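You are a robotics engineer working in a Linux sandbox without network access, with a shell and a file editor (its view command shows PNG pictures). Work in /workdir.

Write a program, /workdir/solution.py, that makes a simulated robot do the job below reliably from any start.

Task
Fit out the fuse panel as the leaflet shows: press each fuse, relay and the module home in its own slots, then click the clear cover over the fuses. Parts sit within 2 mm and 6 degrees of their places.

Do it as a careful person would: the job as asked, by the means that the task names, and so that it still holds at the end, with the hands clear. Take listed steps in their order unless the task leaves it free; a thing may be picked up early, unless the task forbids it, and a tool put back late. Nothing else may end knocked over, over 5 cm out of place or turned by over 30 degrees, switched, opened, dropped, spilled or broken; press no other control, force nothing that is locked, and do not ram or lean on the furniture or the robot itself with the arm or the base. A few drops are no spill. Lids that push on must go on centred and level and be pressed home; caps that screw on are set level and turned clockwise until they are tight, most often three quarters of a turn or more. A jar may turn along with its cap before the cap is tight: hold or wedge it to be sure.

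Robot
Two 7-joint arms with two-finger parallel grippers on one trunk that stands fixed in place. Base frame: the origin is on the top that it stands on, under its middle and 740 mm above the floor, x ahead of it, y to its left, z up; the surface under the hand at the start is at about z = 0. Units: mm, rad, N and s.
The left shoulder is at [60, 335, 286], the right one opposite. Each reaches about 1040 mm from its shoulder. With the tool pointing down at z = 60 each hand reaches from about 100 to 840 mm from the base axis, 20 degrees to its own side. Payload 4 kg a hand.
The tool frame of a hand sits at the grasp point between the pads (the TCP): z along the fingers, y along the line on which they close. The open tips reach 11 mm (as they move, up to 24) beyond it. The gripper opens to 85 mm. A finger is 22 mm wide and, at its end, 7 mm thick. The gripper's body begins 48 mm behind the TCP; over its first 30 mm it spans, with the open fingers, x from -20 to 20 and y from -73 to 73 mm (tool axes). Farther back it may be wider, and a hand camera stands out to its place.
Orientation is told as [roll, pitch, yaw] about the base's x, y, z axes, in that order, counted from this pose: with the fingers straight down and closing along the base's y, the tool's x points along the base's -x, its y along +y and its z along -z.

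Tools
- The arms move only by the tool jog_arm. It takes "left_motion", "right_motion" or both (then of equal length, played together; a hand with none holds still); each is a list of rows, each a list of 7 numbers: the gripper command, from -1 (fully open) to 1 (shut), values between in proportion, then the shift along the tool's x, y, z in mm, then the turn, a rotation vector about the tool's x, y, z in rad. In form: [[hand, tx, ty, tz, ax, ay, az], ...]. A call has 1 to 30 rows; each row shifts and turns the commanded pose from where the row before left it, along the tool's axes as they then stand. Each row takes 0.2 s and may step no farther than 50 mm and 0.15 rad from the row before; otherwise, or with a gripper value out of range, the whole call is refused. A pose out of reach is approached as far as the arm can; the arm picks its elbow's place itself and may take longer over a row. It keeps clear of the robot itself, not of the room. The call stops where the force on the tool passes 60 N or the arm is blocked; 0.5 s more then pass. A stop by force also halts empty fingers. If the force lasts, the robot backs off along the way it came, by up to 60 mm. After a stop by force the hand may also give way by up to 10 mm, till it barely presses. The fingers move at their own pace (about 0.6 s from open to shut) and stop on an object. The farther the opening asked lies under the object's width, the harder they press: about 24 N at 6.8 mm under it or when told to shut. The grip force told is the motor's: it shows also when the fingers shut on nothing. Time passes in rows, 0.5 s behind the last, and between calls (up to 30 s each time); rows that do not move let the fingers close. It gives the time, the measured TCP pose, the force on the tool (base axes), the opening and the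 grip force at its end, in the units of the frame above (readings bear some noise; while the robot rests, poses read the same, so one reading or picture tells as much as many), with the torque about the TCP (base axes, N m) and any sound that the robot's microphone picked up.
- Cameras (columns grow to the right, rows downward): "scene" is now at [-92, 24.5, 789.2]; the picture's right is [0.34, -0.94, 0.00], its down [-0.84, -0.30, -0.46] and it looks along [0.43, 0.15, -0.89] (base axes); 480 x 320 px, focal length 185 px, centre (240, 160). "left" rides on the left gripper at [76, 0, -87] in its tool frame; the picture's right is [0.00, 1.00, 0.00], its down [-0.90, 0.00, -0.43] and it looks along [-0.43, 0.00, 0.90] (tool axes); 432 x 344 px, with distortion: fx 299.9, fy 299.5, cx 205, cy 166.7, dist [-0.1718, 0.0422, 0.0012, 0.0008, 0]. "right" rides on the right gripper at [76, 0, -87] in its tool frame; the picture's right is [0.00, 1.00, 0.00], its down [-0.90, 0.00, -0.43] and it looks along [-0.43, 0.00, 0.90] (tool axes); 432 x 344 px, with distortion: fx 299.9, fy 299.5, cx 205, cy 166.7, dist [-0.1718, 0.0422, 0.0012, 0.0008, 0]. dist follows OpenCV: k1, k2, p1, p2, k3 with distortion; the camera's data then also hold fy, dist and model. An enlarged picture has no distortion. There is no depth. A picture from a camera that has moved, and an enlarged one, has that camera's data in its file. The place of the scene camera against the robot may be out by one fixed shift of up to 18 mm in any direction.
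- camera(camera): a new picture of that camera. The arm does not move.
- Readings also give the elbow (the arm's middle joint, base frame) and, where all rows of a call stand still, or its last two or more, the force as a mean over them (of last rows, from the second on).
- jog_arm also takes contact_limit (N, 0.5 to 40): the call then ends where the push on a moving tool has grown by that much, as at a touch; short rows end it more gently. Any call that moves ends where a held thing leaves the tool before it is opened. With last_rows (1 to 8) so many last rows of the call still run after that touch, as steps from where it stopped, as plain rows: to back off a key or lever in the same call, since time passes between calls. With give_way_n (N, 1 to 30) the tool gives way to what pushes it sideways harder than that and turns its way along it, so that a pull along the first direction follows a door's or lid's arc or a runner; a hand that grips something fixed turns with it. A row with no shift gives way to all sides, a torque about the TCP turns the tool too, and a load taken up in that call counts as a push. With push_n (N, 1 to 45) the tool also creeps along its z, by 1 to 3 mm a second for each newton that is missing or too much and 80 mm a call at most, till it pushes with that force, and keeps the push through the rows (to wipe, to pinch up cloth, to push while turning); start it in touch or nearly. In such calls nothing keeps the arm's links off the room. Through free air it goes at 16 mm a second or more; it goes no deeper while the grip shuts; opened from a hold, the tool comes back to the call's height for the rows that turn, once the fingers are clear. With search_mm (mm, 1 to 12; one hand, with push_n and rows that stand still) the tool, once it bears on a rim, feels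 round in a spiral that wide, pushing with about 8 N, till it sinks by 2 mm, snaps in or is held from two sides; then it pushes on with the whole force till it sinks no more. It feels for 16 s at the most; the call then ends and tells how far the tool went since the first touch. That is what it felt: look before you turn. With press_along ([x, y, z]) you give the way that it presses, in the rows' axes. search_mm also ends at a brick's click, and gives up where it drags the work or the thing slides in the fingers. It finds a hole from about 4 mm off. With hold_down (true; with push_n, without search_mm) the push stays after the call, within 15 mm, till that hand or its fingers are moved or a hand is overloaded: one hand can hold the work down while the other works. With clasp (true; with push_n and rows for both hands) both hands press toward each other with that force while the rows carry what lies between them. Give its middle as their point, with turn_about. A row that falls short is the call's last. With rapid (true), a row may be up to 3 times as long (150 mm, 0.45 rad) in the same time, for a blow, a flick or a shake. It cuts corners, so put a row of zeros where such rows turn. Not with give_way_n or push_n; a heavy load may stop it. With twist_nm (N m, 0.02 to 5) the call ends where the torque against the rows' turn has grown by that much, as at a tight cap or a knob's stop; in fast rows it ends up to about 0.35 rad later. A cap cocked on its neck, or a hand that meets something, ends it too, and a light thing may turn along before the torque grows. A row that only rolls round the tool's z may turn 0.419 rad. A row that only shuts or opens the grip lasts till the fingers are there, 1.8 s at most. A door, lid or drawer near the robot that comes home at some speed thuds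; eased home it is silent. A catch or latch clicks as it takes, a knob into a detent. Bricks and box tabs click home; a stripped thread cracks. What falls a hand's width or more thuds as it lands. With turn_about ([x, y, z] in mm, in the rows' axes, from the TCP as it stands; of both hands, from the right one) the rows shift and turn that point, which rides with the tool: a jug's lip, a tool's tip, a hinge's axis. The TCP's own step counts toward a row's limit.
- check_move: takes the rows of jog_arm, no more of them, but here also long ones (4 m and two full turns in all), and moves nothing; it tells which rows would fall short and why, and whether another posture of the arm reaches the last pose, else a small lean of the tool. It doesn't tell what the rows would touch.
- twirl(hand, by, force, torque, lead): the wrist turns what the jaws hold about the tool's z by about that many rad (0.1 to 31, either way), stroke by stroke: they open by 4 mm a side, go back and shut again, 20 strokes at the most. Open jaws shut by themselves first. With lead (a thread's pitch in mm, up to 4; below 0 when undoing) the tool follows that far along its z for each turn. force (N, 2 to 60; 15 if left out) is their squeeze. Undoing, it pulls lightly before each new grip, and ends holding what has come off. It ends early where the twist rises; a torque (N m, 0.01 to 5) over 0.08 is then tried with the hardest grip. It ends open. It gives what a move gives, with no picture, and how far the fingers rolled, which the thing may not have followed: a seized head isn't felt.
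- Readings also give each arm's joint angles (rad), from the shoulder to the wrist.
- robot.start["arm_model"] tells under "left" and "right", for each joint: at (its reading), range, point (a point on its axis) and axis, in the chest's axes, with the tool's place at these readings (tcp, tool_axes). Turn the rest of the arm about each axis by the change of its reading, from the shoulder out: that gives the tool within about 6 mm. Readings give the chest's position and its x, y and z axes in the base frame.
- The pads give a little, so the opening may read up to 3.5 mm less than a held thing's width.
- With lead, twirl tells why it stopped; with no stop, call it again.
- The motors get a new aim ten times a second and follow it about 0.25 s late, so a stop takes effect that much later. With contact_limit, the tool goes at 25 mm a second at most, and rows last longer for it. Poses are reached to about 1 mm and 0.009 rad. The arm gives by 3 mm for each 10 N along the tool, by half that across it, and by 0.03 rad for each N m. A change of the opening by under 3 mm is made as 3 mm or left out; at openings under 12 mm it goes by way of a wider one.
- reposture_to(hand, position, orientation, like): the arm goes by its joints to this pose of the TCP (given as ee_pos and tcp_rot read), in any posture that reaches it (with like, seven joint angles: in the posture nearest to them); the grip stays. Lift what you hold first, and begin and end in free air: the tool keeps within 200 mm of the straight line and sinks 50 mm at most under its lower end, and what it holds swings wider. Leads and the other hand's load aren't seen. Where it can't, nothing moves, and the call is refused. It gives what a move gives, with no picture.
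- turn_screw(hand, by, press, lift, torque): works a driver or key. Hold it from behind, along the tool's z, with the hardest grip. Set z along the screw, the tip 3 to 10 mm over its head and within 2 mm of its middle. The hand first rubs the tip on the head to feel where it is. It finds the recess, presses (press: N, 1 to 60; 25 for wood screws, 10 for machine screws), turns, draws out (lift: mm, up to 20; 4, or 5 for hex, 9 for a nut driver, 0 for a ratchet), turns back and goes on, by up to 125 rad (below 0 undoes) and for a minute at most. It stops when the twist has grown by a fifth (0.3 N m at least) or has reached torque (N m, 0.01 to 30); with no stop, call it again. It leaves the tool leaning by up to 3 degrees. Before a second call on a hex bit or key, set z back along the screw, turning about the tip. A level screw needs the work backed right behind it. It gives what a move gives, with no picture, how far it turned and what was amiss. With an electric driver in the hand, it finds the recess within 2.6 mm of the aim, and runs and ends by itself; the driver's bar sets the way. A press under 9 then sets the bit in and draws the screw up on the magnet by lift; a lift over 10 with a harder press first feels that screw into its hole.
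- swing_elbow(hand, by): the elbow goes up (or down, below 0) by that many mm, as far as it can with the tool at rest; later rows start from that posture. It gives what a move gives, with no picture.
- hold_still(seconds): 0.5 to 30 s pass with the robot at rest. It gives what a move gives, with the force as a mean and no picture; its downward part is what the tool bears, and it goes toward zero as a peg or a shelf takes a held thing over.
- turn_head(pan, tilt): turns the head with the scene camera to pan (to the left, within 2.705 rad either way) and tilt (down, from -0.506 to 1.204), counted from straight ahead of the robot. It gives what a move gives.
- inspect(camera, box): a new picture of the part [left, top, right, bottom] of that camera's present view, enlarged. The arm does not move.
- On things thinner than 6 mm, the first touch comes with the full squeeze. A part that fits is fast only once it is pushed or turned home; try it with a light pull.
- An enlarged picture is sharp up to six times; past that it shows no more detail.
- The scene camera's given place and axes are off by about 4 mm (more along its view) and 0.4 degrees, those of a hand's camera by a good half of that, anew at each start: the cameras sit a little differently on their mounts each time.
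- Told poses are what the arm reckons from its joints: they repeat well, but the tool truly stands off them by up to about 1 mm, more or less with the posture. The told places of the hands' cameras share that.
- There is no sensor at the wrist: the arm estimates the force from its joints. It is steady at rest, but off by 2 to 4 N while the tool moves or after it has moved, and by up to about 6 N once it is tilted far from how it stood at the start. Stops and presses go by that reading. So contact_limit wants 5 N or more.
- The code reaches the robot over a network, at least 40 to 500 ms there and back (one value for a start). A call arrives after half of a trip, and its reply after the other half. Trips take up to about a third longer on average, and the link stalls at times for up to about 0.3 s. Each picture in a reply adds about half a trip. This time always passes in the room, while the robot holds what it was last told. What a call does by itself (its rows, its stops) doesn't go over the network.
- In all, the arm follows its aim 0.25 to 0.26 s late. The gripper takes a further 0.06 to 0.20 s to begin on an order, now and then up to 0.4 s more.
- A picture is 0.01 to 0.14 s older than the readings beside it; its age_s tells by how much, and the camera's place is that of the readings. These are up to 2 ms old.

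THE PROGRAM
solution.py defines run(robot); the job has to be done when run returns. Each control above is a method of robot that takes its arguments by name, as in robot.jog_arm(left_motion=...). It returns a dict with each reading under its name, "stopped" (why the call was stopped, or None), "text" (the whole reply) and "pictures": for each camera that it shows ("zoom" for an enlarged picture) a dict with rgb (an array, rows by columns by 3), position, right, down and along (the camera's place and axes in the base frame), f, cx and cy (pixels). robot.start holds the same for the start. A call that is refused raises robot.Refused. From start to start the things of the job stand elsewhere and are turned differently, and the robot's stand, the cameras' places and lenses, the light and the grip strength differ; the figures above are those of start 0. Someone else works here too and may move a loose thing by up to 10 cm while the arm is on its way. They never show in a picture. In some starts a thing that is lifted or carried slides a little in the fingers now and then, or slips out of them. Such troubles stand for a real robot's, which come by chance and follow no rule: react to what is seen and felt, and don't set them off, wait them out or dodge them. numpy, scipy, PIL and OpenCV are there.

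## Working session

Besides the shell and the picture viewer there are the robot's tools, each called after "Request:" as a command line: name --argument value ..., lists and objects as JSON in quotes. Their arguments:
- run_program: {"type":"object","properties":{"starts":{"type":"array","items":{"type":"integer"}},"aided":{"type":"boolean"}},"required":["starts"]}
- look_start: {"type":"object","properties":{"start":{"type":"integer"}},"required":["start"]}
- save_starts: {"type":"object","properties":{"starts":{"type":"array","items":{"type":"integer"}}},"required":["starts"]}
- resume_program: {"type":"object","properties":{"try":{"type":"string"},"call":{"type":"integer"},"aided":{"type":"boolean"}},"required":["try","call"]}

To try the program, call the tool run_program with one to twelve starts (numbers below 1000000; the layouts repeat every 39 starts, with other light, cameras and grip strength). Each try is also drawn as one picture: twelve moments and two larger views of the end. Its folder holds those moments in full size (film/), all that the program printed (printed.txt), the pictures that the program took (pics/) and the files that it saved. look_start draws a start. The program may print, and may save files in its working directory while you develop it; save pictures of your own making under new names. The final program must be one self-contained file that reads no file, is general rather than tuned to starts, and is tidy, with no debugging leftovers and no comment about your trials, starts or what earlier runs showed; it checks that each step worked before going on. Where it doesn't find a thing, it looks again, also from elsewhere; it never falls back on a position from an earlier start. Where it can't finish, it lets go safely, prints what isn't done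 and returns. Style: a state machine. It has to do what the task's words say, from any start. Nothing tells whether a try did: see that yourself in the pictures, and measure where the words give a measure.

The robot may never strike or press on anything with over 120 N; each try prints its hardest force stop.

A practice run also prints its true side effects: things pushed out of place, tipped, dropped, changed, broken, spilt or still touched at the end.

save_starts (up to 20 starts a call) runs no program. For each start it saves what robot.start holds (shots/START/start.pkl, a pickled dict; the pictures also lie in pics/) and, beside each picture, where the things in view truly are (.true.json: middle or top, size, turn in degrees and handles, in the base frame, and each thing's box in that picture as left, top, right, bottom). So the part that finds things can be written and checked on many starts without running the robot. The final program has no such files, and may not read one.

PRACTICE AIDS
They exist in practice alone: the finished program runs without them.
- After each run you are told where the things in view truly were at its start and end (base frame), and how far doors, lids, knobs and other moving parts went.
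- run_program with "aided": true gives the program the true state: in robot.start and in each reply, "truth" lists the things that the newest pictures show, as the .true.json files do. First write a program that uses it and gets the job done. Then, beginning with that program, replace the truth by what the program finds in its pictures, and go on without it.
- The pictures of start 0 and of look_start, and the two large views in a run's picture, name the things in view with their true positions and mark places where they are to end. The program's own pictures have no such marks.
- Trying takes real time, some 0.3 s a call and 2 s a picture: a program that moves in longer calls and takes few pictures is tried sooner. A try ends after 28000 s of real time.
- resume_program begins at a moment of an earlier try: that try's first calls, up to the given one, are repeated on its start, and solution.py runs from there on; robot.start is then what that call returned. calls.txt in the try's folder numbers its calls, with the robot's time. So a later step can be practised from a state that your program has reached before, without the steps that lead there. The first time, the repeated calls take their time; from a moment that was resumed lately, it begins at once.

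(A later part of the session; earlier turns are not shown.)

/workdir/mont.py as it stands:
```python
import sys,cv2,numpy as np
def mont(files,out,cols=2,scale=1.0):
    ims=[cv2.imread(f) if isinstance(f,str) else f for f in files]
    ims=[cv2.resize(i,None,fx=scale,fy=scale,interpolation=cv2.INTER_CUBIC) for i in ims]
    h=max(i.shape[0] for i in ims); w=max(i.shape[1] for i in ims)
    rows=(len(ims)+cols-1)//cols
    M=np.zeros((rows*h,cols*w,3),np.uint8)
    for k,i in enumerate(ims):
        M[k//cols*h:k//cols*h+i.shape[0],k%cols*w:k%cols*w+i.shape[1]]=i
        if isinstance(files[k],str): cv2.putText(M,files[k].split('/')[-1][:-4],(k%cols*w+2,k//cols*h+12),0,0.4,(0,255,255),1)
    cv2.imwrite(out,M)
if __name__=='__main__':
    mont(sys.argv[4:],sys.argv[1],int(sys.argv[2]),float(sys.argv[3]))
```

```bash
cd /workdir && cat src/60_bench.py src/70_grasp.py src/80_job.py
```

```text
# -------------------------------------------------------------------------------------------------------- the bench

class Thing:
    """A part as it was last seen."""

    def __init__(self, kind, colour, where):
        self.kind, self.colour, self.pose = kind, colour, where

    @property
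    def place(self):
        return apply(self.pose, self.kind.centre)


class Bench:
    """Where everything is known to be."""

    def __init__(self):
        self.panel = self.sheet = None
        self.loose, self.fitted, self.bumps = [], [], []

    def obstacles(self, place, without=None, radius=130.0):
        near = [thing for thing in self.loose + self.fitted
                if thing is not without and length(thing.place[:2] - place[:2]) < radius]
        fixed = [(STAND, np.eye(4)), (FIXTURE, self.panel), (SHEET, self.sheet)]
        return ([(shape, where) for shape, where in fixed if where is not None]
                + [(thing.kind.shape, thing.pose) for thing in near] + self.bumps)

    def floor(self, points):
        """The height of the highest surface under each point, give or take a few mm."""
        local = apply(inverse(self.panel), points)
        heights = np.zeros(len(points))
        for level in (4, 14, PANEL_TOP, BLOCK_TOP):
            inside = FIXTURE.clearance(local * (1, 1, 0) + (level - 0.01) * Z) < 0
            heights[inside & (points[:, 2] > level - 3)] = level
        return heights

    def settled(self, kind, where, eye):
        """A fitted pose slid along the line of sight till it rests on what lies under it."""
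        corners = apply(where, kind.shape.corners)
        gap = (corners[:, 2] - self.floor(corners)).min()
        sight = apply(where, kind.centre) - eye
        return pose(-sight * gap / sight[2]) @ where if abs(gap) < 4 else where


def lying_poses(kind, place, headings=24):
    rest = pose(place + Z * kind.size[0] / 2)
    return [rest @ turn(Z, heading) @ turn(Y, PI / 2) @ turn(Z, roll) @ pose(-kind.centre)
            for heading in np.arange(headings) * 2 * PI / headings for roll in kind.rolls]


def standing_poses(kind, place, headings=24):
    return [pose(place) @ turn(Z, heading) for heading in np.arange(headings) * 2 * PI / headings]


def rolled(kind, where):
    """The poses that a part's body can't tell from the given one."""
    return [where @ turn(Z, roll) for roll in kind.rolls]


# -------------------------------------------------------------------------------------------------- choosing a grasp

PLUG, OFFER, FETCH = "plug", "offer", "fetch"
TIP_TRIM, LEAST_CLEARANCE = 2.0, 1.2
CELLS = np.array(list(itertools.product((np.arange(10) + 0.5) / 10 - 0.5, repeat=3)))


class Grasp:
    """A way to take a part: to plug it in as it is held, to offer it to the other hand, or only to fetch it."""

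    def __init__(self, purpose, tool, width, handle, cost):
        self.purpose, self.tool, self.width, self.handle, self.cost = purpose, tool, width, handle, cost
        self.opening = None

    @property
    def share(self):
        """How much of the piece that is gripped lies between the pads."""
        inside = apply(inverse(self.tool), self.handle)
        beyond = np.column_stack([np.abs(inside[:, 0]) - PAD_HALF, inside[:, 2] - tip_depth(self.width)])
        return (length(np.maximum(beyond + PAD_ROUND, 0)) < PAD_ROUND).mean()

    def fit_in(self, thing, obstacles):
        """Draws the hand back and narrows it till it touches nothing else; tells whether a hold is left."""
        while self.share >= 0.17:
            room = clearance(whole_hand_shape(round(self.width), TIP_TRIM), self.tool, obstacles)
            for play in (12, 7, 4.5) if room >= LEAST_CLEARANCE else ():
                room = clearance(whole_hand_shape(round(self.width + play), TIP_TRIM), self.tool,
                                 obstacles + [(thing.kind.shape, thing.pose)])
                if room >= LEAST_CLEARANCE:
                    self.opening = self.width + play
                    return True
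            self.tool = self.tool @ shift(z=-np.clip(LEAST_CLEARANCE + 0.05 - room, 0.3, 2))
        return False


def grasps_of(thing):
    """All the ways to take a part, whatever stands round it, the best first."""
    kind, where = thing.kind, thing.pose
    upright = where[2, 2] > 0.8
    if kind is FLASHER and abs(where[2, 2]) < 0.7:
        where = where @ turn(Z, heading_of(where[2, :2]))
    size = RIB_SIZE if kind is COVER and upright else kind.size
    centre = Z * (kind.height - size[2] / 2)
    axes, handle, found = where[:3, :3].T, apply(where, centre + CELLS * size), []
    for closing, facing in itertools.product(range(3), (1, -1)):
        down = max({0, 1, 2} - {closing}, key=lambda index: abs(axes[index, 2]))
        side = 3 - closing - down
        contacts = kind.reach * (closing == 2)
        width = size[closing] + contacts
        if abs(axes[closing, 2]) > 0.5 or width > 70:
            continue
        square = frame(apply(where, centre - Z * contacts / 2), facing * axes[side],
                       -np.sign(axes[down, 2]) * axes[down])
        depth = min(size[down] / 2 + 1.5, 9)
        ways = [(FETCH, along * size[side], depth, pitch, 5 + 2 * abs(along) + 0.2 * contacts + width / 50)
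                for along in ((0, 0.5, -0.5, 0.9, -0.9) if kind is FUSE else (0, 0.3, -0.3))
                for pitch in (0, 0.3, -0.3, 0.6, -0.6)]
        any_side = kind in (RELAY, FLASHER)
        if upright and (closing == 0 or any_side):
            ways.append((PLUG, 0, kind.plug_cover - size[2] / 2, 0, 0))
        if side == 2 and facing == -1 and kind is not COVER and (closing == 1 or any_side):
            along = kind.height / 2 - kind.pick_cover + PAD_HALF
            ways += [(OFFER, along, depth, pitch, 1) for pitch in (0, 0.2, -0.2)]
        for purpose, along, depth, pitch, cost in ways:
            tool = square @ turn(Y, pitch) @ shift(along, 0, depth + abs(pitch) * 4 - tip_depth(width))
            if tool[2, 2] < -0.7:
                found.append(Grasp(purpose, tool, width, handle, cost + 3 * abs(pitch)))
    return sorted(found, key=lambda grasp: grasp.cost)


def pinched(kind, held):
    """The nearest pose in which a part sits square and centred between the pads."""
    across = held[1, :3]
    square = np.where(np.abs(across) == np.abs(across).max(), across, 0)
    if kind is FLASHER and not square[2]:
        square = across * (1, 1, 0)
    middle = apply(held, kind.shape.middle)
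    return pose(middle * (1, 0, 1)) @ turn(np.cross(held[:3, :3] @ unit(square), Y), 1) @ pose(-middle) @ held


def plug_grip(kind, part, cover, closing):
    """The tool's pose with the fingers over the top `cover` mm of a part, closing as near along `closing` as the
    part's sides allow."""
    sides = {RELAY: (X, Y, -X, -Y), FLASHER: (closing @ part[:3, :3] * (1, 1, 0),)}.get(kind, (X, -X))
    side = max((part[:3, :3] @ unit(side) for side in sides), key=lambda side: side @ closing)
    place = apply(part, Z * (kind.height - cover + tip_depth(kind.size[0])))
    return frame(place, np.cross(side, -part[:3, 2]), -part[:3, 2])


# ------------------------------------------------------------------------------------------------ the state machine

class Job:
    """Each state is a method that returns the next state."""

    def __init__(self, robot):
        self.robot, self.readings = robot, dict(robot.start)
        self.left, self.right = self.hands = [Hand(robot, self.readings, name) for name in ("left", "right")]
        self.bench = Bench()
        self.step = self.thing = self.grasp = self.holder = self.held = None

    @property
    def kind(self):
        return self.step[1]

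    @property
    def seat(self):
        return self.bench.panel @ pose(self.step[3])

    def other(self, hand):
        return self.right if hand is self.left else self.left

    def send(self, hand, goal):
        self.other(hand).park()
        hand.travel(goal)

    # ----------------------------------------------------------------------------------------------------- looking

    def view_poses(self, place, height):
        """Hands and poses from which to look at a place, the handiest first."""
        found = []
        for hand, standoff, roll in itertools.product(self.hands, (-25, 50, 120), np.arange(-3, 5) * PI / 4):
            heading = heading_of(place - hand.shoulder) + roll
            tool = pointing_down(place * (1, 1, 0) + standoff * toward(heading) + Z * (place[2] + height), heading)
            if hand.spans(tool, 10):
                found.append((0.3 * abs(roll) + 0.02 * standoff + apart(hand.pose, tool)[0] / 300, hand, tool))
        for _, hand, tool in sorted(found, key=lambda entry: entry[0]):
            obstacles = self.bench.obstacles(place)
            hidden = STAND.hides(place[None] + 2 * Z, apply(tool, hand.mount[:3, 3]), 15 * (place[2] > 15))[0]
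            if not hidden and clearance(whole_hand_shape(85), tool, obstacles) > 20:
                self.other(hand).park()
                if hand.reaches(tool):
                    yield hand, tool

    def go_and_look(self, place, radius, height=110):
        for hand, tool in self.view_poses(place, height):
            hand.asked_opening = 85
            self.send(hand, tool)
            return hand.look(place, radius)
        raise Setback("no hand can look there")

    def refit_panel(self, hand, place, radius, blockers=()):
        standing = [(thing.kind.shape, thing.pose) for thing in self.bench.fitted]
        view = hand.look(place, radius, [*standing, *blockers])
        fit = refine(PANEL, [view], self.bench.panel, (2, 2, 1, 0.003, 0.003, 0.005), 2.5)
        note("panel", fit, view, PANEL)
        if fit.score < 0.45:
            raise Setback("the panel is not where it was")
        self.bench.panel = fit.pose
        return view

    def fit_in_hand(self, views, guess):
        """The held part's pose in the tool's frame, also where it has slid or turned between the fingers."""
        kind, spread = self.kind, (3, 0.1, 3, 0.003, 0.2, 0.003)
        guess = pinched(kind, guess)
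        fit = refine(kind.shape, views, guess, spread, 1.5)
        if fit.score < 0.7:
            middle = apply(guess, kind.shape.middle)
            sight = unit(middle - views[0].eye)
            guesses = [pinched(kind, pose(middle + sight * depth) @ turn(Y, angle) @ pose(-middle) @ guess)
                       for angle in np.arange(-4, 5) * 0.13 for depth in (-4, 0, 4)]
            fits = search(kind.shape, views, guesses, 10, (3, 0.5, 3, 0.003, 0.2, 0.003), sight, keep=4)
            fit = max(fit, refine(kind.shape, views, pinched(kind, fits[0].pose), spread, 1.0),
                      key=lambda fit: fit.merit)
        return fit

    def watch_held(self, watcher):
        """Measures the held part with both hands' cameras; tells where the watching hand is in the holder's frame."""
        holder, kind = self.holder, self.kind
        middle = apply(self.held, kind.shape.middle)
        own = holder.look_in_hand(middle, kind.radius + 8)
        other = watcher.look(apply(holder.pose, middle), kind.radius + 12)
        watcher_pose = inverse(other.camera) @ watcher.pose
        expected = inverse(other.camera) @ holder.pose
        other = other.moved(inverse(other.camera))
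        pads = refine(pad_shape(holder.opening), [other.moved(np.eye(4), [(kind.shape, expected @ self.held)])],
                      expected, (1.5, 1.5, 0.02, 0.001, 0.001, 0.002), 2.5)
        note("pads", pads, other, pad_shape(holder.opening), expected)
        across = inverse(pads.pose if pads.score > 0.4 else expected)
        views = [other.moved(across, [(holder.shape, np.eye(4))]),
                 own.moved(np.eye(4), [(watcher.shape, across @ watcher_pose)])]
        fit = self.fit_in_hand(views, self.held)
        note("held " + holder.name, fit, views[0], kind.shape, self.held)
        show(views[1], [(kind.shape, fit.pose)])
        if fit.score < 0.4:
            raise Setback("the part can't be made out in the fingers")
        self.held = fit.pose
        return across @ watcher_pose

    # ------------------------------------------------------------------------------------------------------ picking

    def plug_poses(self, held, lift=0.0):
        turns = (0, PI) if self.kind in (FUSE, COVER) else (0,)
        return [self.seat @ shift(z=lift) @ turn(Z, angle) @ inverse(held) for angle in turns]

    def can_plug(self, hand):
        return hand.spans(pointing_down(self.seat[:3, 3] + Z * (self.kind.height + 20), 0), 4)

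    def takers(self, grasp):
        """The hands for which a grasp leads on."""
        if grasp.purpose == PLUG:
            return [hand for hand in self.hands if self.can_plug(hand)]
        if grasp.purpose == OFFER:
            return [hand for hand in self.hands if self.can_plug(self.other(hand))]
        return self.hands

    def approach(self):
        """Chooses a grasp, goes to just above it and looks at the part from there."""
        thing, bench = self.thing, self.bench
        obstacles = bench.obstacles(thing.place, thing)
        for grasp in grasps_of(thing):
            hands = [hand for hand in self.takers(grasp) if hand.spans(grasp.tool)]
            if not hands or not grasp.fit_in(thing, obstacles):
                continue
            above = grasp.tool @ shift(z=-25)
            for hand in sorted(hands, key=lambda hand: abs(length(grasp.tool[:3, 3] - hand.shoulder) - 520)):
                self.other(hand).park()
                if hand.reaches(grasp.tool @ shift(z=-70), grasp.tool):
                    hand.asked_opening = 60 + 25 * (thing.kind is not FUSE)
                    hand.travel(grasp.tool @ shift(z=-70))
                    hand.asked_opening = grasp.opening + 10
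                    hand.move(above)
                    self.grasp, self.holder = grasp, hand
                    log("grasp", hand.name, grasp.purpose, grasp.cost, grasp.opening, grasp.share)
                    return self.pick
        raise Setback("there is no way to take the part")

    def pick(self):
        thing, hand, grasp, kind = self.thing, self.holder, self.grasp, self.kind
        obstacles = self.bench.obstacles(thing.place, thing)
        view = hand.look(apply(thing.pose, kind.shape.middle), kind.radius + 8, obstacles[1:])
        fit = search(kind.shape, [view], rolled(kind, thing.pose), 6, (3, 3, 2, 0.04, 0.04, 0.1))[0]
        note("above", fit, view, kind.shape, thing.pose)
        if fit.score < 0.45:
            raise Setback("the part is no longer there")
        thing.pose = self.bench.settled(kind, fit.pose, view.eye)
        alike = [other for other in grasps_of(thing) if (other.purpose, other.width) == (grasp.purpose, grasp.width)]
        grasp = min(alike, key=lambda other: np.dot(apart(other.tool, grasp.tool), (1, 40)))
        if not grasp.fit_in(thing, obstacles):
            raise Setback("the fingers have no room")
        hand.grip(grasp.opening)
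        hand.move(grasp.tool @ shift(z=-18))
        hand.move(grasp.tool, pace=5, contact_limit=8)
        if apart(hand.pose, grasp.tool)[0] > 2.5:
            raise Setback("the fingers met something")
        hand.grip(0)
        log("width", hand.opening, hand.force)
        if not grasp.width - 3.5 < hand.opening < grasp.width + 2:
            raise Setback("the fingers did not shut on the part")
        self.held = inverse(hand.pose) @ thing.pose
        self.bench.loose.remove(thing)
        hand.move(shift(z=40) @ hand.pose, pace=15)
        return {PLUG: self.plug, OFFER: self.hand_over, FETCH: self.put_down}[grasp.purpose]

    def put_down(self):
        raise Setback("todo")

    # ---------------------------------------------------------------------------------------------------- handing over

    def hand_over(self):
        giver, kind = self.holder, self.kind
        taker = self.other(giver)
        giver.travel(frame((350, 14 * giver.side, 165), (0, giver.side, -1), (0, -giver.side, -1)))
        view = giver.look_in_hand(apply(self.held, kind.shape.middle), kind.radius + 8)
        fit = self.fit_in_hand([view], self.held)
        if kind in (RELAY, FLASHER, MODULE):
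            spread = (1, 0.1, 1, 0.003, 0.03, 0.003)
            fits = sorted((refine(kind.shape, [view], guess, spread, 1.5) for guess in rolled(kind, fit.pose)), key=lambda fit: -fit.merit)
            log("rolls", np.array([f.key_score for f in fits]))
            fit = fits[0]
        note("in hand", fit, view, kind.shape, self.held)
        if fit.score < 0.4:
            raise Setback("the part has left the fingers")
        self.held = fit.pose
        closing = Z * np.sign(np.cross(giver.pose[:3, 2], giver.pose[:3, 0])[0])
        grip = giver.pose @ plug_grip(kind, self.held, kind.plug_cover, closing)
        taker.asked_opening = kind.size[0] + 22
        taker.travel(grip @ shift(z=-90))
        taker.move(grip @ shift(z=-kind.plug_cover - 12))
        taker_pose = self.watch_held(taker)
        for cover in np.arange(kind.plug_cover, 0.5 * kind.plug_cover, -0.3):
            grip = plug_grip(kind, self.held, cover, closing)
            if clearance(hand_shape(round(kind.size[0])), grip, [(giver.shape, np.eye(4))]) > 1.2:
                break
        else:
            raise Setback("too little of the part stands out of the fingers")
        taker.asked_opening = kind.size[0] + 12
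        stopped = taker.move(taker.pose @ inverse(taker_pose) @ grip, pace=6, contact_limit=8)
        taker.grip(0)
        log("taken", cover, stopped, taker.opening, taker.force, giver.force)
        if not kind.size[0] - 3.5 < taker.opening < kind.size[0] + 2.5:
            raise Setback("the other hand did not shut on the part")
        giver.grip(giver.opening + 14)
        self.holder, self.held = taker, inverse(grip) @ self.held
        giver.asked_opening = min(85, giver.asked_opening + 20)
        giver.move(giver.pose @ shift(z=-32), pace=12)
        self.watch_held(giver)
        giver.move(giver.pose @ shift(z=-60))
        giver.park()
        return self.plug

    # ------------------------------------------------------------------------------------------------------ plugging

    def plug(self):
        hand, kind = self.holder, self.kind
        way = int(np.argmin([abs(hand.bearings(tool)[3]) for tool in self.plug_poses(self.held)]))
        hand.travel(self.plug_poses(self.held, kind.reach + 25)[way])
        for gap in (9, 2.5):
            view = self.refit_panel(hand, self.seat[:3, 3], 45, [(kind.shape, hand.pose @ self.held)])
            hand.move(self.plug_poses(self.held, kind.reach + gap + 7 * (kind is COVER))[way], pace=8)
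        view = hand.look_in_hand(apply(self.held, kind.shape.middle), kind.radius + 6)
        note("before", refine(kind.shape, [view], self.held, (0.7, 0.7, 0.7, 0.02, 0.02, 0.02), 1.2), view, kind.shape, self.held)
        log("off", vec(inverse(self.seat) @ hand.pose @ self.held), hand.force)
        def tell(tag):
            view = hand.look_in_hand(apply(self.held, kind.shape.middle), kind.radius + 6)
            show(view, [(kind.shape, self.held)], tag)
            log(tag, vec(inverse(self.seat) @ hand.pose @ self.held), hand.force)
        hand.heard = []
        along = list(-self.held[:3, 2])
        if MODE[0] == 2:
            base = self.plug_poses(self.held)[way]
            inward = unit((hand.shoulder - base[:3, 3]) * (1, 1, 0))
            last = hand.pose
            for z, c in ((4.5, 0.1), (2.5, 0.3), (0.5, 0.6), (-1.5, 0.9), (-4, 1.2)):
                goal = pose(inward * c + Z * z) @ base
                hand.jog(rows_through(subdivided([last, goal], 3))); last = goal
                tell(f"pos {z}")
                if "snap" in hand.heard: break
        else:
            for force in (6, 10, 14, 18, 22):
                extra = dict(give_way_n=1.5) if MODE[0] == 1 else {}
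                hand.jog([np.zeros(6)] * 6, push_n=force, press_along=along, **extra)
                tell(f"push {force}")
                if "snap" in hand.heard: break
        hand.jog([np.zeros(6)] * 4, push_n=1.5, press_along=along)
        log("relaxed", hand.force)
        hand.grip(hand.opening + 6)
        hand.move(shift(z=kind.plug_cover + 10) @ hand.pose, pace=10)
        return self.press

    def press(self):
        hand, kind = self.holder, self.kind
        for turn_ in range(2):
            view = hand.look(apply(self.seat, kind.centre), kind.radius + 8, [(PANEL, self.bench.panel)] + [(thing.kind.shape, thing.pose) for thing in self.bench.fitted])
            fit = search(kind.shape, [view], [self.seat @ shift(z=z) for z in (0, 2, 4, 7)], 1, (0.1, 0.1, 3, 0.02, 0.02, 0.02))[0]
            note("seated", fit, view, kind.shape, self.seat)
            if turn_:
                break
            top = pointing_down(apply(self.seat, Z * (kind.height + tip_depth(0))), heading_of(hand.pose[:3, 0]))
            hand.move(shift(z=kind.reach + 5) @ top)
            hand.grip(0)
            for force in (10, 20, 35):
                stopped = hand.jog([np.zeros(6)] * 6, push_n=force)
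                log("press", force, stopped, vec(inverse(top) @ hand.pose), hand.force)
            hand.move(shift(z=25) @ top)
            hand.grip(50)
        self.bench.fitted.append(Thing(kind, self.step[2], self.seat))
        return None


MODE = [0]
```

```bash
cd /workdir && cat dev_skill.py devlog.py sheet.py vis.py ed.py build.sh; python sheet.py 015_start39 0-7 4 0.8
```

```text
import sys,os; sys.path.insert(0,'/workdir')
from core import *
from devlog import *
NAMES={'ignition module':9,'flasher relay':10,'fuse cover':11,'red fuse':0,'orange fuse':1,'green fuse':2,'yellow fuse':3,'blue fuse':4,'purple fuse':5,'blue relay':7,'black relay0':6,'black relay1':8}
def run(robot):
    robot=Wrap(robot); J=Job(robot)
    for h in J.hands:
        h.park(); log(h.calibrate(),vec(inverse(CAMERA_MOUNT)@h.mount))
    robot.camera(camera='scene'); T=robot.truth
    c=T['relay holder']['centre']; J.bench.panel=shift(c[0]+10,c[1]+200,0)
    t=T['fuse panel leaflet']; J.bench.sheet=pose([*t['centre'][:2],0])@turn(Z,np.radians(t['yaw']+90))@shift(-96)
    for i,name in enumerate(['red fuse','orange fuse','green fuse','yellow fuse']):
        MODE[0]=(i+int(os.getcwd().split('start')[-1])//39)%3
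        if name not in T: T[name]={'centre':{'green fuse':[323,419,2],'orange fuse':[389,449,2]}[name]}
        log('=====',name,MODE); J.step=LEAFLET[NAMES[name]]; K=J.kind
        try:
            p=np.array([*T[name]['centre'][:2],0.])
            v=J.go_and_look(p,K.radius+15)
            G=standing_poses(K,p) if K is COVER else lying_poses(K,p)
            f=search(K.shape,[v],G,12,[9,9,2,.06,.06,1])[0]; note('found',f,v,K.shape)
            J.thing=Thing(K,J.step[2],J.bench.settled(K,f.pose,v.eye)); J.bench.loose.append(J.thing)
            log(J.thing.place,T[name]['centre'])
            s=J.approach
            while s: s=s()
        except Setback as e:
            log('SETBACK',e)
            for h in J.hands:
                h.grip(60); h.move(h.pose@shift(z=-40))
            for h in J.hands: h.park()
    for h in J.hands: h.park()
"""dev logging: Wrap(robot), note(), log()"""
import core,pickle,numpy as np,cv2,time,traceback
from vis import overlay,mont,vec
class Wrap:
    def __init__(s,r): s.r=r; s.start=r.start; s.Refused=r.Refused; s.n=0; s.last=None; s.truth={}; s.see(r.start); ROB.append(s)
    def see(s,r):
        for t in r.get('truth') or []:
            k=t['name']
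            if k=='black relay':
                o=[n for n in s.truth if n.startswith(k)]
                near=[n for n in o if np.hypot(*np.subtract(s.truth[n]['centre'],t['centre'])[:2])<20]
                k=near[0] if near else k+str(len(o))
            s.truth[k]=t
    def __getattr__(s,k):
        f=getattr(s.r,k)
        def g(**kw):
            r=f(**kw); s.n+=1; s.last=r
            if r['pictures']: s.see(r)
            if k=='jog_arm':
                t=r['text']; extra=[l for l in t.split('\n') if not l.startswith(('left','right','time_s','chest','head'))]
                if extra: log('   >',' | '.join(extra)[:260])
            return r
        return g
SH=[]; ROB=[]; LOG=open('log.txt','w'); VIEWS=[]
def log(*a):
    a=[round(float(x),2) if isinstance(x,(float,np.floating)) else x for x in a]
    print(f'[{ROB[0].n}]' if ROB else '',*a,file=LOG,flush=True)
def note(text,fit,view,shape,ref=None):
    log(text,f'#{len(SH)} s={fit.score:.2f} k={fit.key_score:.2f}',vec(fit.pose) if ref is None else vec(core.inverse(ref)@fit.pose))
    SH.append(overlay(view,[(shape,fit.pose)],1.0,f'{len(SH)} {text} {fit.score:.2f}'))
    cv2.imwrite(f'n{len(SH)-1:03d}.jpg',SH[-1],[1,88])
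def show(view,items,text=''):
    SH.append(overlay(view,items,1.0,f'{len(SH)} {text}')); cv2.imwrite(f'n{len(SH)-1:03d}.jpg',SH[-1],[1,88])
core.log,core.note,core.vec,core.show=log,note,vec,show
"""sheet.py run a b [cols] -> v/a.png"""
import sys,glob,cv2
from mont import mont
d=glob.glob('/workdir/runs/'+sys.argv[1]+'*')[0]
ids=[]
for a in sys.argv[2].split(','):
    ids+=list(range(int(a.split('-')[0]),int(a.split('-')[-1])+1))
ims=[cv2.imread(f'{d}/n{i:03d}.jpg') for i in ids]; ims=[i for i in ims if i is not None]
mont(ims,'/workdir/v/a.png',int(sys.argv[3]) if len(sys.argv)>3 else 4,float(sys.argv[4]) if len(sys.argv)>4 else 1.0)
from core import *
import pickle
from mont import mont
np.set_printoptions(precision=2,suppress=True,linewidth=200)
def told(p): return frame(p['position'],p['right'],p['along'])
def overlay(view,items,scale=1.5,text=''):
    im=cv2.resize(view.rgb[...,::-1],None,fx=scale,fy=scale,interpolation=cv2.INTER_CUBIC)
    for shape,w in items:
        P,px,n,wt,k=view.edges_of(shape,w)
        for p,q,ww in zip(px,n,wt):
            c=(p+.5)*scale-.5; t=np.array([q[1],-q[0]])*1.5
            cv2.line(im,tuple(np.round((c-t)*16).astype(int)),tuple(np.round((c+t)*16).astype(int)),(0,255,0) if ww>.4 else (255,0,255),1,cv2.LINE_AA,4)
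    cv2.putText(im,text,(3,14),0,.45,(0,255,255),1)
    return im
def bundle(make,par,free,views,poses,spread,iters=4,reach=1.0,verbose=True):
    """dims + per-view pose; make(par)->Shape"""
    par=dict(par); priors=list(poses); poses=list(poses)
    for it in range(iters):
        S=make(par); Sd=[make({**par,k:par[k]+1e-3}) for k in free]
        nf=len(free); H=np.eye(nf)/3.**2; g=np.zeros(nf); sc=[]
        for i,v in enumerate(views):
            f=refine(S,[v],poses[i],spread,reach,priors[i]); poses[i]=w=f.pose; sc.append(f.score)
            P,px,n,wt,_=v.edges_of(S,w); size=v.pixel_size(P).mean(); span=max(3,reach*(1 if it<iters-2 else .4)/size)
            off,st=v.find_edges(px,n,span)
            pl=unit(np.column_stack([n,-((px+off[:,None]*n-v.centre)*n).sum(1)/v.focal]))@v.camera[:3,:3].T
            r=((P-v.eye)*pl).sum(1); W=wt*st/(1+(r/(.5*span*size))**2)**2/max(.1,size)**2
            L=apply(inverse(w),P); idx=((L[:,None]-S.samples[None,:,:3])**2).sum(2).argmin(1)
            J=np.column_stack([(((s.samples[idx,:3]-S.samples[idx,:3])*1e3@w[:3,:3].T)*pl).sum(1) if len(s.samples)==len(S.samples) else 0*r for s in Sd])
            Jp=np.hstack([pl,np.cross(P-apply(w,S.middle),pl)])
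            A=Jp.T*W@Jp+np.diag(1/np.array(spread)**2); B=Jp.T*W@J
            strayed=np.r_[apply(w,S.middle)-apply(priors[i],S.middle),rotvec(w[:3,:3]@priors[i][:3,:3].T)]
            H+=J.T*W@J-B.T@np.linalg.solve(A,B); g+=J.T@(W*r)-B.T@np.linalg.solve(A,Jp.T@(W*r)+strayed/np.array(spread)**2)
        d=-np.linalg.solve(H,g)
        for k,x in zip(free,d): par[k]+=x
    if verbose: print({k:(round(float(par[k]),2),round(float(s),2)) for k,s in zip(free,np.sqrt(np.diag(np.linalg.inv(H))))},np.round(sc,2))
    return par,poses
import json
from PIL import Image
def load(path):
    path=path.replace('.png','').replace('.json','')
    p=json.load(open(path+'.json')); p['rgb']=np.array(Image.open(path+'.png').convert('RGB')); return p
def vec(M): return np.r_[M[:3,3],np.degrees(rotvec(M))]
def sub(path,*pairs):
    path='/workdir/'+path
    s=open(path).read()
    for a,b in zip(pairs[::2],pairs[1::2]):
        assert s.count(a)==1,(path,a,s.count(a))
        s=s.replace(a,b)
    open(path,'w').write(s)
def between(path,a,b,new):
    """replaces from the start of a up to the start of b (None: end)"""
    path='/workdir/'+path
    s=open(path).read(); assert s.count(a)==1,(a,s.count(a)); i=s.index(a); j=len(s) if b is None else s.index(b,i+1)
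    open(path,'w').write(s[:i]+new+s[j:])
#!/bin/bash
cd /workdir; cat src/*.py > core.py
```

View /workdir/v/a.png

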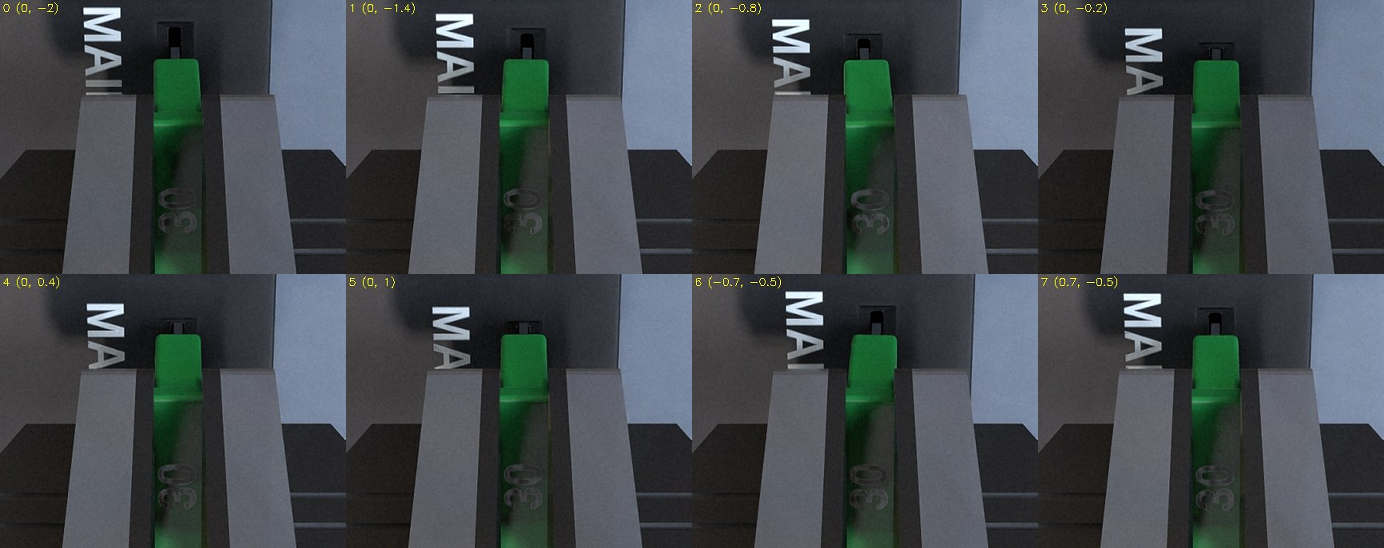

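```bash
cd /workdir && cat runs/014_start39/log.txt | cut -c1-200 | head -120; ls runs
```

```text
[7] True [-1.14 -2.2  -0.22  0.    0.03  0.17]
[15] True [-0.48 -2.15 -4.97  0.   -0.02  0.04]
[16] ===== red fuse [1]
[19] found #0 s=0.86 k=0.94 [ 449.08  231.03    4.17 -115.64   20.26  117.38]
[19] [442.84 233.23   2.66] [446.0, 232.0, 2.0]
[22] grasp left offer 1.6 30.3 0.43
[23] above #1 s=0.91 k=0.93 [-1.08  0.06 -0.5   0.08 -0.63 -0.21]
[27] width 18.4 [ 2.5 -0.8  1. ]
[30] in hand #2 s=0.79 k=0.80 [-1.    0.18 -0.81 -0.05 -2.14 -0.19]
[34] pads #3 s=0.54 k=0.00 [-0.13 -0.38 -0.22  0.03 -0.01  0.  ]
[34] held left #4 s=0.79 k=0.77 [ 0.77 -0.02  0.39  0.06  0.69 -0.01]
[36] taken 4.0 None 0.0 [-1.6 -1.5  1.8] [1.  0.9 0.3]
[36] SETBACK the other hand did not shut on the part
[37]    > heard: thud | stopped in row 1 (right hand): the held thing left the tool; the commanded pose is now the measured one
[42] ===== orange fuse [2]
[45] found #6 s=0.90 k=0.93 [386.49 449.21   3.17  12.83  86.65 -13.35]
[45] [392.15 447.34   2.52] [389.0, 449.0, 2.0]
[48] grasp left offer 1 30.3 0.35
[49] above #7 s=0.89 k=0.89 [-1.57  0.26  0.58 -0.04  0.6  -0.18]
[53] width 18.4 [-0.5 -0.3  2.6]
[56] in hand #8 s=0.87 k=0.84 [-1.02  0.04 -1.13  0.    0.22  0.1 ]
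[60] pads #9 s=0.46 k=0.00 [ 0.25  0.53 -0.23 -0.05  0.02 -0.02]
[60] held left #10 s=0.87 k=0.81 [ 0.84 -0.09  0.65  0.11 -1.16 -0.05]
[62] taken 5.2 None 5.2 [-2.2 -2.6  1.6] [0.7 0.3 2. ]
[66] pads #12 s=0.89 k=0.00 [ 0.63 -0.58 -1.25 -0.    0.    0.  ]
[66] held right #13 s=0.84 k=0.85 [ 0.01 -0.84 -1.33  0.18  0.02 -0.01]
[70] panel #15 s=0.86 k=0.81 [273.96 137.07  -0.27   0.01  -0.04  -0.16]
[72] panel #16 s=0.87 k=0.82 [273.98 136.8   -0.2    0.05  -0.06  -0.15]
[74] before #17 s=0.75 k=0.65 [ 0.12  0.48  0.63  0.14 -1.02  0.07]
[74] off [-0.79  0.31  9.96  0.26  0.04 -0.18] [-0.5  1.4  0.3]
[76] pos 4.5 [0.14 1.1  5.44 0.35 0.05 0.3 ] [-0.8  0.8  3.5]
[78] pos 2.5 [0.12 1.17 5.13 0.43 0.05 0.31] [-1.1  0.9  5.1]
[80] pos 0.5 [0.09 1.27 4.83 0.43 0.06 0.3 ] [-1.5 -0.1  8.3]
[82] pos -1.5 [ 0.92  1.17  4.82  0.28 -0.05  0.3 ] [-1.1  0.3 11.3]
[84] pos -4 [ 1.43  1.11  4.5   0.3  -0.12  0.26] [-0.6 -0.8 14.3]
[85] relaxed [0.7 3.2 2.7]
[88] seated #23 s=0.25 k=0.21 [-0.77  0.86  6.87 -0.08 -0.38 -0.02]
[91] press 10 None [ 0.22 -0.22 10.59  0.17 -0.4  -0.01] [0.2 0.6 0.1]
[92] press 20 None [ 0.42 -0.22 12.79  0.11 -0.23 -0.13] [-2.6 -7.3 20.3]
[93] press 35 None [ 0.42 -0.22 12.79  0.17 -0.23 -0.13] [ -4.7 -12.5  34.5]
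[96] seated #24 s=0.25 k=0.39 [ 0.74  1.35  6.36  0.49 -0.06 -0.05]
[96] ===== green fuse [0]
[100] found #25 s=0.85 k=0.94 [ 325.25  419.68    3.51  116.29   16.21 -120.64]
[100] [319.02 417.87   2.58] [323.0, 419.0, 2.0]
[103] grasp left offer 1 30.3 0.36
[104] above #26 s=0.90 k=0.90 [-0.86  0.12 -0.44 -0.04  0.24 -0.16]
[108] width 18.4 [ 2.4 -2.8  2.7]
[111] in hand #27 s=0.87 k=0.83 [-1.09  0.19 -1.39 -0.33  0.06  0.02]
[115] pads #28 s=0.47 k=0.00 [ 0.25  0.52  0.04 -0.04  0.02 -0.02]
[115] held left #29 s=0.84 k=0.82 [ 0.6  -0.04  0.46  0.04 -0.36 -0.03]
[117] taken 5.5 None 5.5 [-1.4 -0.6  1.8] [1.4 2.3 1. ]
[121] pads #31 s=0.88 k=0.00 [ 0.02 -0.64 -1.36 -0.    0.01 -0.  ]
[121] held right #32 s=0.84 k=0.86 [ 0.09 -0.98 -0.94  0.49 -0.   -0.05]
[125] panel #34 s=0.89 k=0.84 [274.15 136.98  -0.14   0.08  -0.11  -0.18]
[127] panel #35 s=0.89 k=0.85 [274.05 136.94  -0.2    0.12  -0.14  -0.21]
[129] before #36 s=0.74 k=0.64 [ 0.08  0.37  0.47 -0.45 -0.27  0.02]
[129] off [-0.24  0.35  9.25  0.06  0.25  0.03] [-0.5  0.6  0.1]
[131] push 6 [-0.3   0.75  5.25  0.21  0.29  0.05] [-1.4  1.   5.1]
[133] push 10 [0.07 0.78 4.84 0.22 0.3  0.04] [-1.7 -0.9 11.5]
[135] push 14 [ 0.59  0.95  4.58  0.11  0.24 -0.03] [-1.3 -2.9 13.7]
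[137] push 18 [ 1.34  1.14  3.63  0.3   0.23 -0.01] [-1.3 -2.9 17.1]
[138]    > heard: snap
[139] push 22 [ 0.17  1.23 -3.85  0.21  0.34  0.06] [-2.  -2.9 17.2]
[140] relaxed [0.1 3.6 0.3]
[143] seated #42 s=0.86 k=0.00 [-0.06  0.64 -0.18  3.76  0.13  0.14]
[146] press 10 None [ 0.34  0.74  0.87  0.11  0.06 -0.05] [-2.2 -2.  10.5]
[147] press 20 None [ 0.34  1.14  0.97  0.11  0.29 -0.05] [-3.3 -3.1 19.1]
[148] press 35 None [ 0.44  1.24  1.27  0.11  0.29 -0.05] [-5.8 -8.5 35.5]
[151] seated #43 s=0.85 k=0.00 [-0.06  0.63 -0.38  3.62  0.8   0.02]
[151] ===== yellow fuse [1]
[154] found #44 s=0.90 k=0.94 [419.57 107.31   2.23 -18.44  85.4   19.42]
[154] [425.16 109.83   2.54] [423.0, 109.0, 2.0]
[159] grasp left offer 1 30.3 0.34
[160] above #45 s=0.90 k=0.89 [-1.56 -0.1   0.71 -0.1   0.91 -0.08]
[164] width 18.4 [ 1.6 -0.1  0. ]
[168] in hand #46 s=0.87 k=0.84 [-1.21  0.41 -1.13 -0.37  0.35  0.17]
[172] pads #47 s=0.53 k=0.00 [-0.2  -0.42  0.04  0.01 -0.   -0.  ]
[172] held left #48 s=0.85 k=0.83 [ 0.74 -0.06  0.59  0.06 -0.97 -0.02]
[174] taken 5.5 None 5.2 [-0.8 -2.3  2.1] [1.5 0.1 1.6]
[178] pads #50 s=0.85 k=0.00 [ 0.22 -0.6  -1.3  -0.    0.    0.  ]
[178] held right #51 s=0.82 k=0.82 [ 0.1  -0.48 -1.45  0.48 -0.02 -0.04]
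[182] panel #53 s=0.88 k=0.84 [273.86 137.05  -0.18   0.1   -0.11  -0.1 ]
[184] panel #54 s=0.85 k=0.74 [273.95 136.92  -0.16   0.08  -0.05  -0.04]
[186] before #55 s=0.80 k=0.70 [ 0.16  0.55  0.78 -0.45 -0.89  0.26]
[186] off [-0.24  0.07  9.6  -0.1   0.01 -0.1 ] [1.1 1.1 0.6]
[188] push 6 [-0.26  0.99  5.28  0.06  0.06 -0.11] [1.  1.3 5.3]
[190] push 10 [ 0.17  1.11  4.6  -0.17 -0.04 -0.17] [ 1.5 -0.4  9.9]
[192] push 14 [ 0.72  1.07  4.26 -0.   -0.04 -0.14] [ 1.3 -0.6 14.1]
[194] push 18 [ 0.45  0.53  1.89 -0.02 -0.11 -0.14] [ 1.4 -0.5 14.7]
[195]    > heard: snap
[196] push 22 [ 0.13  0.82 -3.97  0.17 -0.11 -0.15] [-0.1 -2.2 21.4]
[197] relaxed [2.8 5.6 0.4]
[200] seated #61 s=0.92 k=0.00 [-0.06  1.43  1.18  1.67 -0.19 -0.09]
[203] press 10 None [ 0.14  0.46  0.87 -0.17 -0.11 -0.  ] [-1.2 -1.4 10.5]
[204] press 20 None [ 0.34  0.86  1.17 -0.29 -0.11 -0.  ] [-1.9 -4.7 20.6]
[205] press 35 None [ 0.65  1.56  1.57 -0.17 -0.11 -0.  ] [-4.  -9.9 34.6]
[208] seated #62 s=0.89 k=0.00 [ 0.31  1.43  0.29  1.28 -0.08  0.04]
002_start1
003_start0
004_start0
005_start12
005_start14
005_start16
005_start3
005_start4
005_start7
006_start0
007_start0
008_start0
009_start0
009_start1
009_start10
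009_start8
010_start0
011_start0
012_start0
013_start39
014_start39
014_start78
015_start39
```

```bash
cd /workdir && grep -E "=====|taken|off|push|pos |heard|seated|SETBACK|width" runs/014_start78/log.txt | cut -c1-160; echo; grep -E "=====|taken|off|push|heard|seated|SETBACK|width" runs/013_start39/log.txt | cut -c1-160
```

```text
[15] ===== red fuse [2]
[21] grasp left offer 1.6 30.3 0.42
[26] width 18.5 [0.4 0.  3.7]
[35] taken 4.6 None 5.2 [ 0.1 -0.5 -0.1] [-1.9  0.4  0.4]
[47] off [-0.23  0.5   8.92 -0.07  0.38 -0.26] [-0.5 -0.8  2.1]
[49] pos 4.5 [-0.01  0.41  6.36  0.27 -0.02  0.24] [-0.7  0.5  3.8]
[51] pos 2.5 [ 0.01  0.72  5.89  0.32 -0.04  0.22] [-0.3 -0.6  8.3]
[53] pos 0.5 [ 0.01  0.79  5.61  0.31 -0.04  0.22] [-0.3 -1.4 10. ]
[55] pos -1.5 [-0.04  0.74  5.04  0.29 -0.03  0.21] [-1.  -2.5 13.2]
[57] pos -4 [ 0.16  0.64  5.09  0.47 -0.12  0.21] [-0.9 -1.7 16.5]
[61] seated #17 s=0.25 k=0.26 [ 1.2   0.    6.66  0.01 -1.28 -1.19]
[69] seated #18 s=0.26 k=0.27 [-1.17 -0.02  7.15 -0.59  1.53 -0.03]
[69] ===== orange fuse [0]
[76] grasp left offer 1 30.3 0.35
[81] width 18.5 [-0.9 -1.5  1.9]
[90] taken 5.2 None 5.2 [ 0.6 -3.3  0.9] [-2.1  2.2  0. ]
[102] off [-0.15  0.06  9.03 -0.13 -0.07 -0.39] [0.4 0.  0.6]
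[104] push 6 [ 0.16  1.26  5.94  0.02 -0.03 -0.32] [-0.8 -0.7  5.9]
[106] push 10 [-0.11  1.45  5.04  0.02  0.01 -0.31] [-1.6 -1.9  9.5]
[108] push 14 [-0.06  1.4   5.05  0.08  0.08 -0.24] [-2.  -3.1 12.8]
[110] push 18 [ 0.63  1.14  5.08  0.06  0.03 -0.25] [-2.2 -4.8 17.9]
[112] push 22 [ 1.46  1.13  4.65  0.01 -0.03 -0.31] [-1.  -7.5 22.1]
[116] seated #36 s=0.30 k=0.43 [ 1.1  -0.87  7.64 -0.    0.75 -0.14]
[124] seated #37 s=0.32 k=0.17 [-1.05 -0.87  6.89 -0.01 -0.44  0.44]
[124] ===== green fuse [1]
[131] grasp left offer 1 30.3 0.36
[136] width 18.5 [-0.9 -0.8  0.8]
[138]    > heard: thud | stopped in row 9 (left hand): the held thing left the tool; the commanded pose is now the measured one
[138] SETBACK the left hand did not get where it was sent (stopped in row 9 (left hand): the held thing left the tool; the commanded pose is now the measured on
[144] ===== yellow fuse [2]
[150] grasp left offer 1 30.3 0.35
[155] width 18.5 [-0.3 -1.3  2.7]
[158]    > heard: thud | stopped in row 4 (left hand): the held thing left the tool; the commanded pose is now the measured one
[158] SETBACK the left hand did not get where it was sent (stopped in row 4 (left hand): the held thing left the tool; the commanded pose is now the measured on

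[12] ===== yellow fuse
[18] grasp left offer 1 30.3 0.36
[23] width 18.4 [1.7 0.  1.7]
[33] taken 5.2 None 5.2 [-2.1 -5.2  4.7] [-0.5  3.2 -1.8]
[45] off [-0.57 -0.64  8.82 -0.28 -0.07 -0.29] [-1.5  0.5  0.1]
[46] push 8 None [-0.06  0.54  5.61 -0.05 -0.02 -0.31] [-2.  -1.3  8. ] 5.2
[47] push 16 None [ 1.23  0.77  5.61  0.01 -0.2  -0.32] [-1.5 -4.4 16.1] 5.2
[48] push 24 None [ 0.57  1.59  2.41  0.23 -0.08 -0.32] [-2.7 -5.4 22.6] 5.2
[49]    > right joints allow a turn about the tool's z of: [4.014, -3.316] | heard: snap
[49] push 32 None [ 0.4   2.07 -6.89  0.01 -0.31 -0.32] [-4.5 -8.6 32.5] 5.2
[52] seated #12 s=0.87 k=0.00 [ 0.33  1.09  0.37  0.72 -0.06  0.04]
[54]    > right joints allow a turn about the tool's z of: [4.014, -3.316] | heard: pop
[56]    > right joints allow a turn about the tool's z of: [4.014, -3.316] | heard: snap
[58]    > right joints allow a turn about the tool's z of: [4.014, -3.316] | heard: pop
[59] seated #13 s=0.32 k=0.35 [-1.29  0.9   7.77  0.06 -1.16  1.38]
[59] ===== red fuse
[66] grasp left offer 1.6 30.3 0.42
[71] width 18.4 [ 0.4 -0.9  1.6]
[80] taken 4.3 None 5.5 [-0.9 -2.4  5.9] [ 0.6  1.5 -2.6]
[92] off [-0.27 -0.24  8.52 -0.02  0.01 -0.3 ] [1.1 0.9 1. ]
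[93] push 8 None [ 0.62  0.87  5.51  0.05 -0.11 -0.47] [ 1.4 -1.3  7.9] 5.5
[94] push 16 None [ 1.17  1.36  4.61  0.23 -0.21 -0.3 ] [ 1.8 -2.5 15.3] 5.2
[95] push 24 None [ 0.9   1.93  2.82  0.33 -0.08 -0.36] [ 0.5 -5.4 23.1] 5.5
[96] push 32 None [-0.4   4.4  -7.68  0.45 -0.13 -0.3 ] [-2.4 -2.6 22.5] 5.2
[99] seated #26 s=0.41 k=0.39 [-1.25  0.8   7.03 -0.04 -0.08 -0.52]
[106] seated #27 s=0.33 k=0.04 [ 0.58  0.48  7.26 -0.07 -0.05  1.9 ]
[106] ===== green fuse
[113] grasp left offer 1 30.3 0.36
[118] width 18.4 [ 2.  -1.9  1.4]
[127] taken 5.2 None 5.2 [-1.3 -4.4  5.8] [ 1.4  3.9 -2.5]
[139] off [-0.91 -0.49  8.84 -0.24  0.09  0.46] [-1.5  0.8  0.1]
[140] push 8 None [-0.56  0.76  5.79 -0.12  0.08  0.52] [-1.8  0.1  7.6] 5.2
[141] push 16 None [ 0.2   0.49  5.19 -0.07 -0.04  0.51] [-1.8 -3.2 16.2] 5.2
[142] push 24 None [0.43 1.51 1.4  0.16 0.08 0.52] [-2.7 -6.3 23.1] 5.2
[143] push 32 None [ 0.17  2.46 -6.41 -0.12 -0.04  0.57] [-3.1 -7.3 32.4] 5.2
[146] seated #40 s=0.89 k=0.00 [ 0.05  1.49  2.26  1.42  0.37 -0.04]
[153] seated #41 s=0.26 k=0.32 [-0.55  1.33  6.81 -0.39 -2.04 -0.18]
[153] ===== black relay0
[160] grasp left offer 1 40.0 0.31
[165] width 28.1 [ 2.   0.7 -1.6]
[174] taken 13.0 None 28.1 [-1.3 -1.6  2.1] [0.4 0.6 0.5]
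[186] off [ 0.6  -0.66 13.54 -0.34  0.23  0.38] [-1.   0.2 -0.5]
[187] push 8 None [ 0.41 -0.31  5.83 -0.3   0.26  0.46] [-0.6  0.5  5.1] 28.1
[188] push 16 None [ 0.41 -0.31  3.43 -0.3   0.26  0.46] [-1.  -2.7 15.4] 28.1
[189]    > right joints allow a turn about the tool's z of: [5.76, -1.571] | heard: snap
[189] push 24 None [ 0.25 -0.34 -0.19 -0.19  0.03  0.46] [-3.1 -7.1 24. ] 28.1
[190] push 32 None [ 0.89 -0.45 -6.38 -0.19  0.14  0.46] [-3.4 -8.1 26.6] 28.1
[193] seated #54 s=0.78 k=0.00 [-0.65  0.06 -0.6  -0.07  1.85  0.09]
[195]    > right joints allow a turn about the tool's z of: [5.76, -1.571] | heard: pop
[197]    > right joints allow a turn about the tool's z of: [5.76, -1.571] | heard: snap
[198]    > right joints allow a turn about the tool's z of: [5.76, -1.571] | heard: pop
[200] seated #55 s=0.68 k=0.60 [-4.72 -0.07  8.06 -0.02  4.14  0.48]
[200] ===== ignition module
[206] grasp right offer 1 70.0 0.42
[211] width 58.0 [-0.9  1.4 -0.3]
[220] taken 20.0 None 24.0 [1.4 2.  1.7] [-1.  -1.3  0.3]
[232] off [-0.82 -0.14 13.48  0.02  0.23  0.25] [ 3.  -0.4 -1.4]
[233] push 8 None [ 0.8   1.01  9.93 -0.15  0.1   0.3 ] [2.2 0.9 7.3] 24.0
[234] push 16 None [0.76 1.14 5.43 0.02 0.16 0.07] [ 0.4  1.8 13.8] 24.0
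[235]    > left joints allow a turn about the tool's z of: [6.283, -1.745] | heard: snap
[235] push 24 None [ 0.76  1.    1.23 -0.26  0.04  0.07] [-0.9  2.3 23.2] 24.0
[236] push 32 None [ 0.26  0.39 -2.87 -0.26  0.04  0.18] [-2.6  2.9 25.2] 24.0
[239] seated #68 s=0.93 k=0.00 [ 0.01 -0.54 -0.96  0.15  0.68  0.18]
[242]    > left joints allow a turn about the tool's z of: [6.283, -1.745] | heard: pop
[243]    > left joints allow a turn about the tool's z of: [6.283, -1.92] | heard: snap
[244]    > left joints allow a turn about the tool's z of: [6.283, -1.745] | heard: pop
[246] seated #69 s=0.88 k=0.00 [-1.06  3.05  9.29  0.01  0.17  0.82]
[246] ===== flasher relay
[252] grasp left offer 1 42.0 0.3
[257] width 30.4 [ 2.1 -0.7 -0.2]
[267] taken 17.0 None 30.0 [-1.6  0.   2.7] [ 0.6  0.1 -2.1]
[279] off [-1.    0.08 12.94  0.    0.21  0.09] [-0.5  1.1  0.2]
[280] push 8 None [-0.65 -0.68  7.4  -0.21  0.31  0.15] [-1.  -1.8  5.9] 30.0
[281] push 16 None [-0.6  -0.36  4.4  -0.18  0.42  0.15] [-2.7 -3.9 15.1] 30.0
[282]    > right joints allow a turn about the tool's z of: [5.934, -2.094] | heard: snap
[282] push 24 None [-0.2  -0.35 -0.6  -0.16  0.3   0.26] [-2.6 -4.4 21.8] 30.0
[283] push 32 None [  0.15  -0.39 -12.2   -0.22   0.31   0.27] [-3.2 -4.1 24. ] 30.0
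[286] seated #82 s=0.79 k=0.00 [-0.28 -0.09  0.13  0.39 -0.05  0.02]
[288]    > right joints allow a turn about the tool's z of: [5.934, -2.094] | heard: pop
[290]    > right joints allow a turn about the tool's z of: [5.934, -2.094] | heard: snap
[291]    > right joints allow a turn about the tool's z of: [5.934, -2.094] | heard: pop
[293] seated #83 s=0.11 k=0.00 [-2.28 -0.19  1.63  0.2   0.43 -0.02]
[293] ===== fuse cover
[304] SETBACK the fingers met something
```

```bash
cd /workdir && python sheet.py 014_start39 17,20,22,23,36,39,40,41,55,58,59,60 4 0.8
```

```text
(no output)
```

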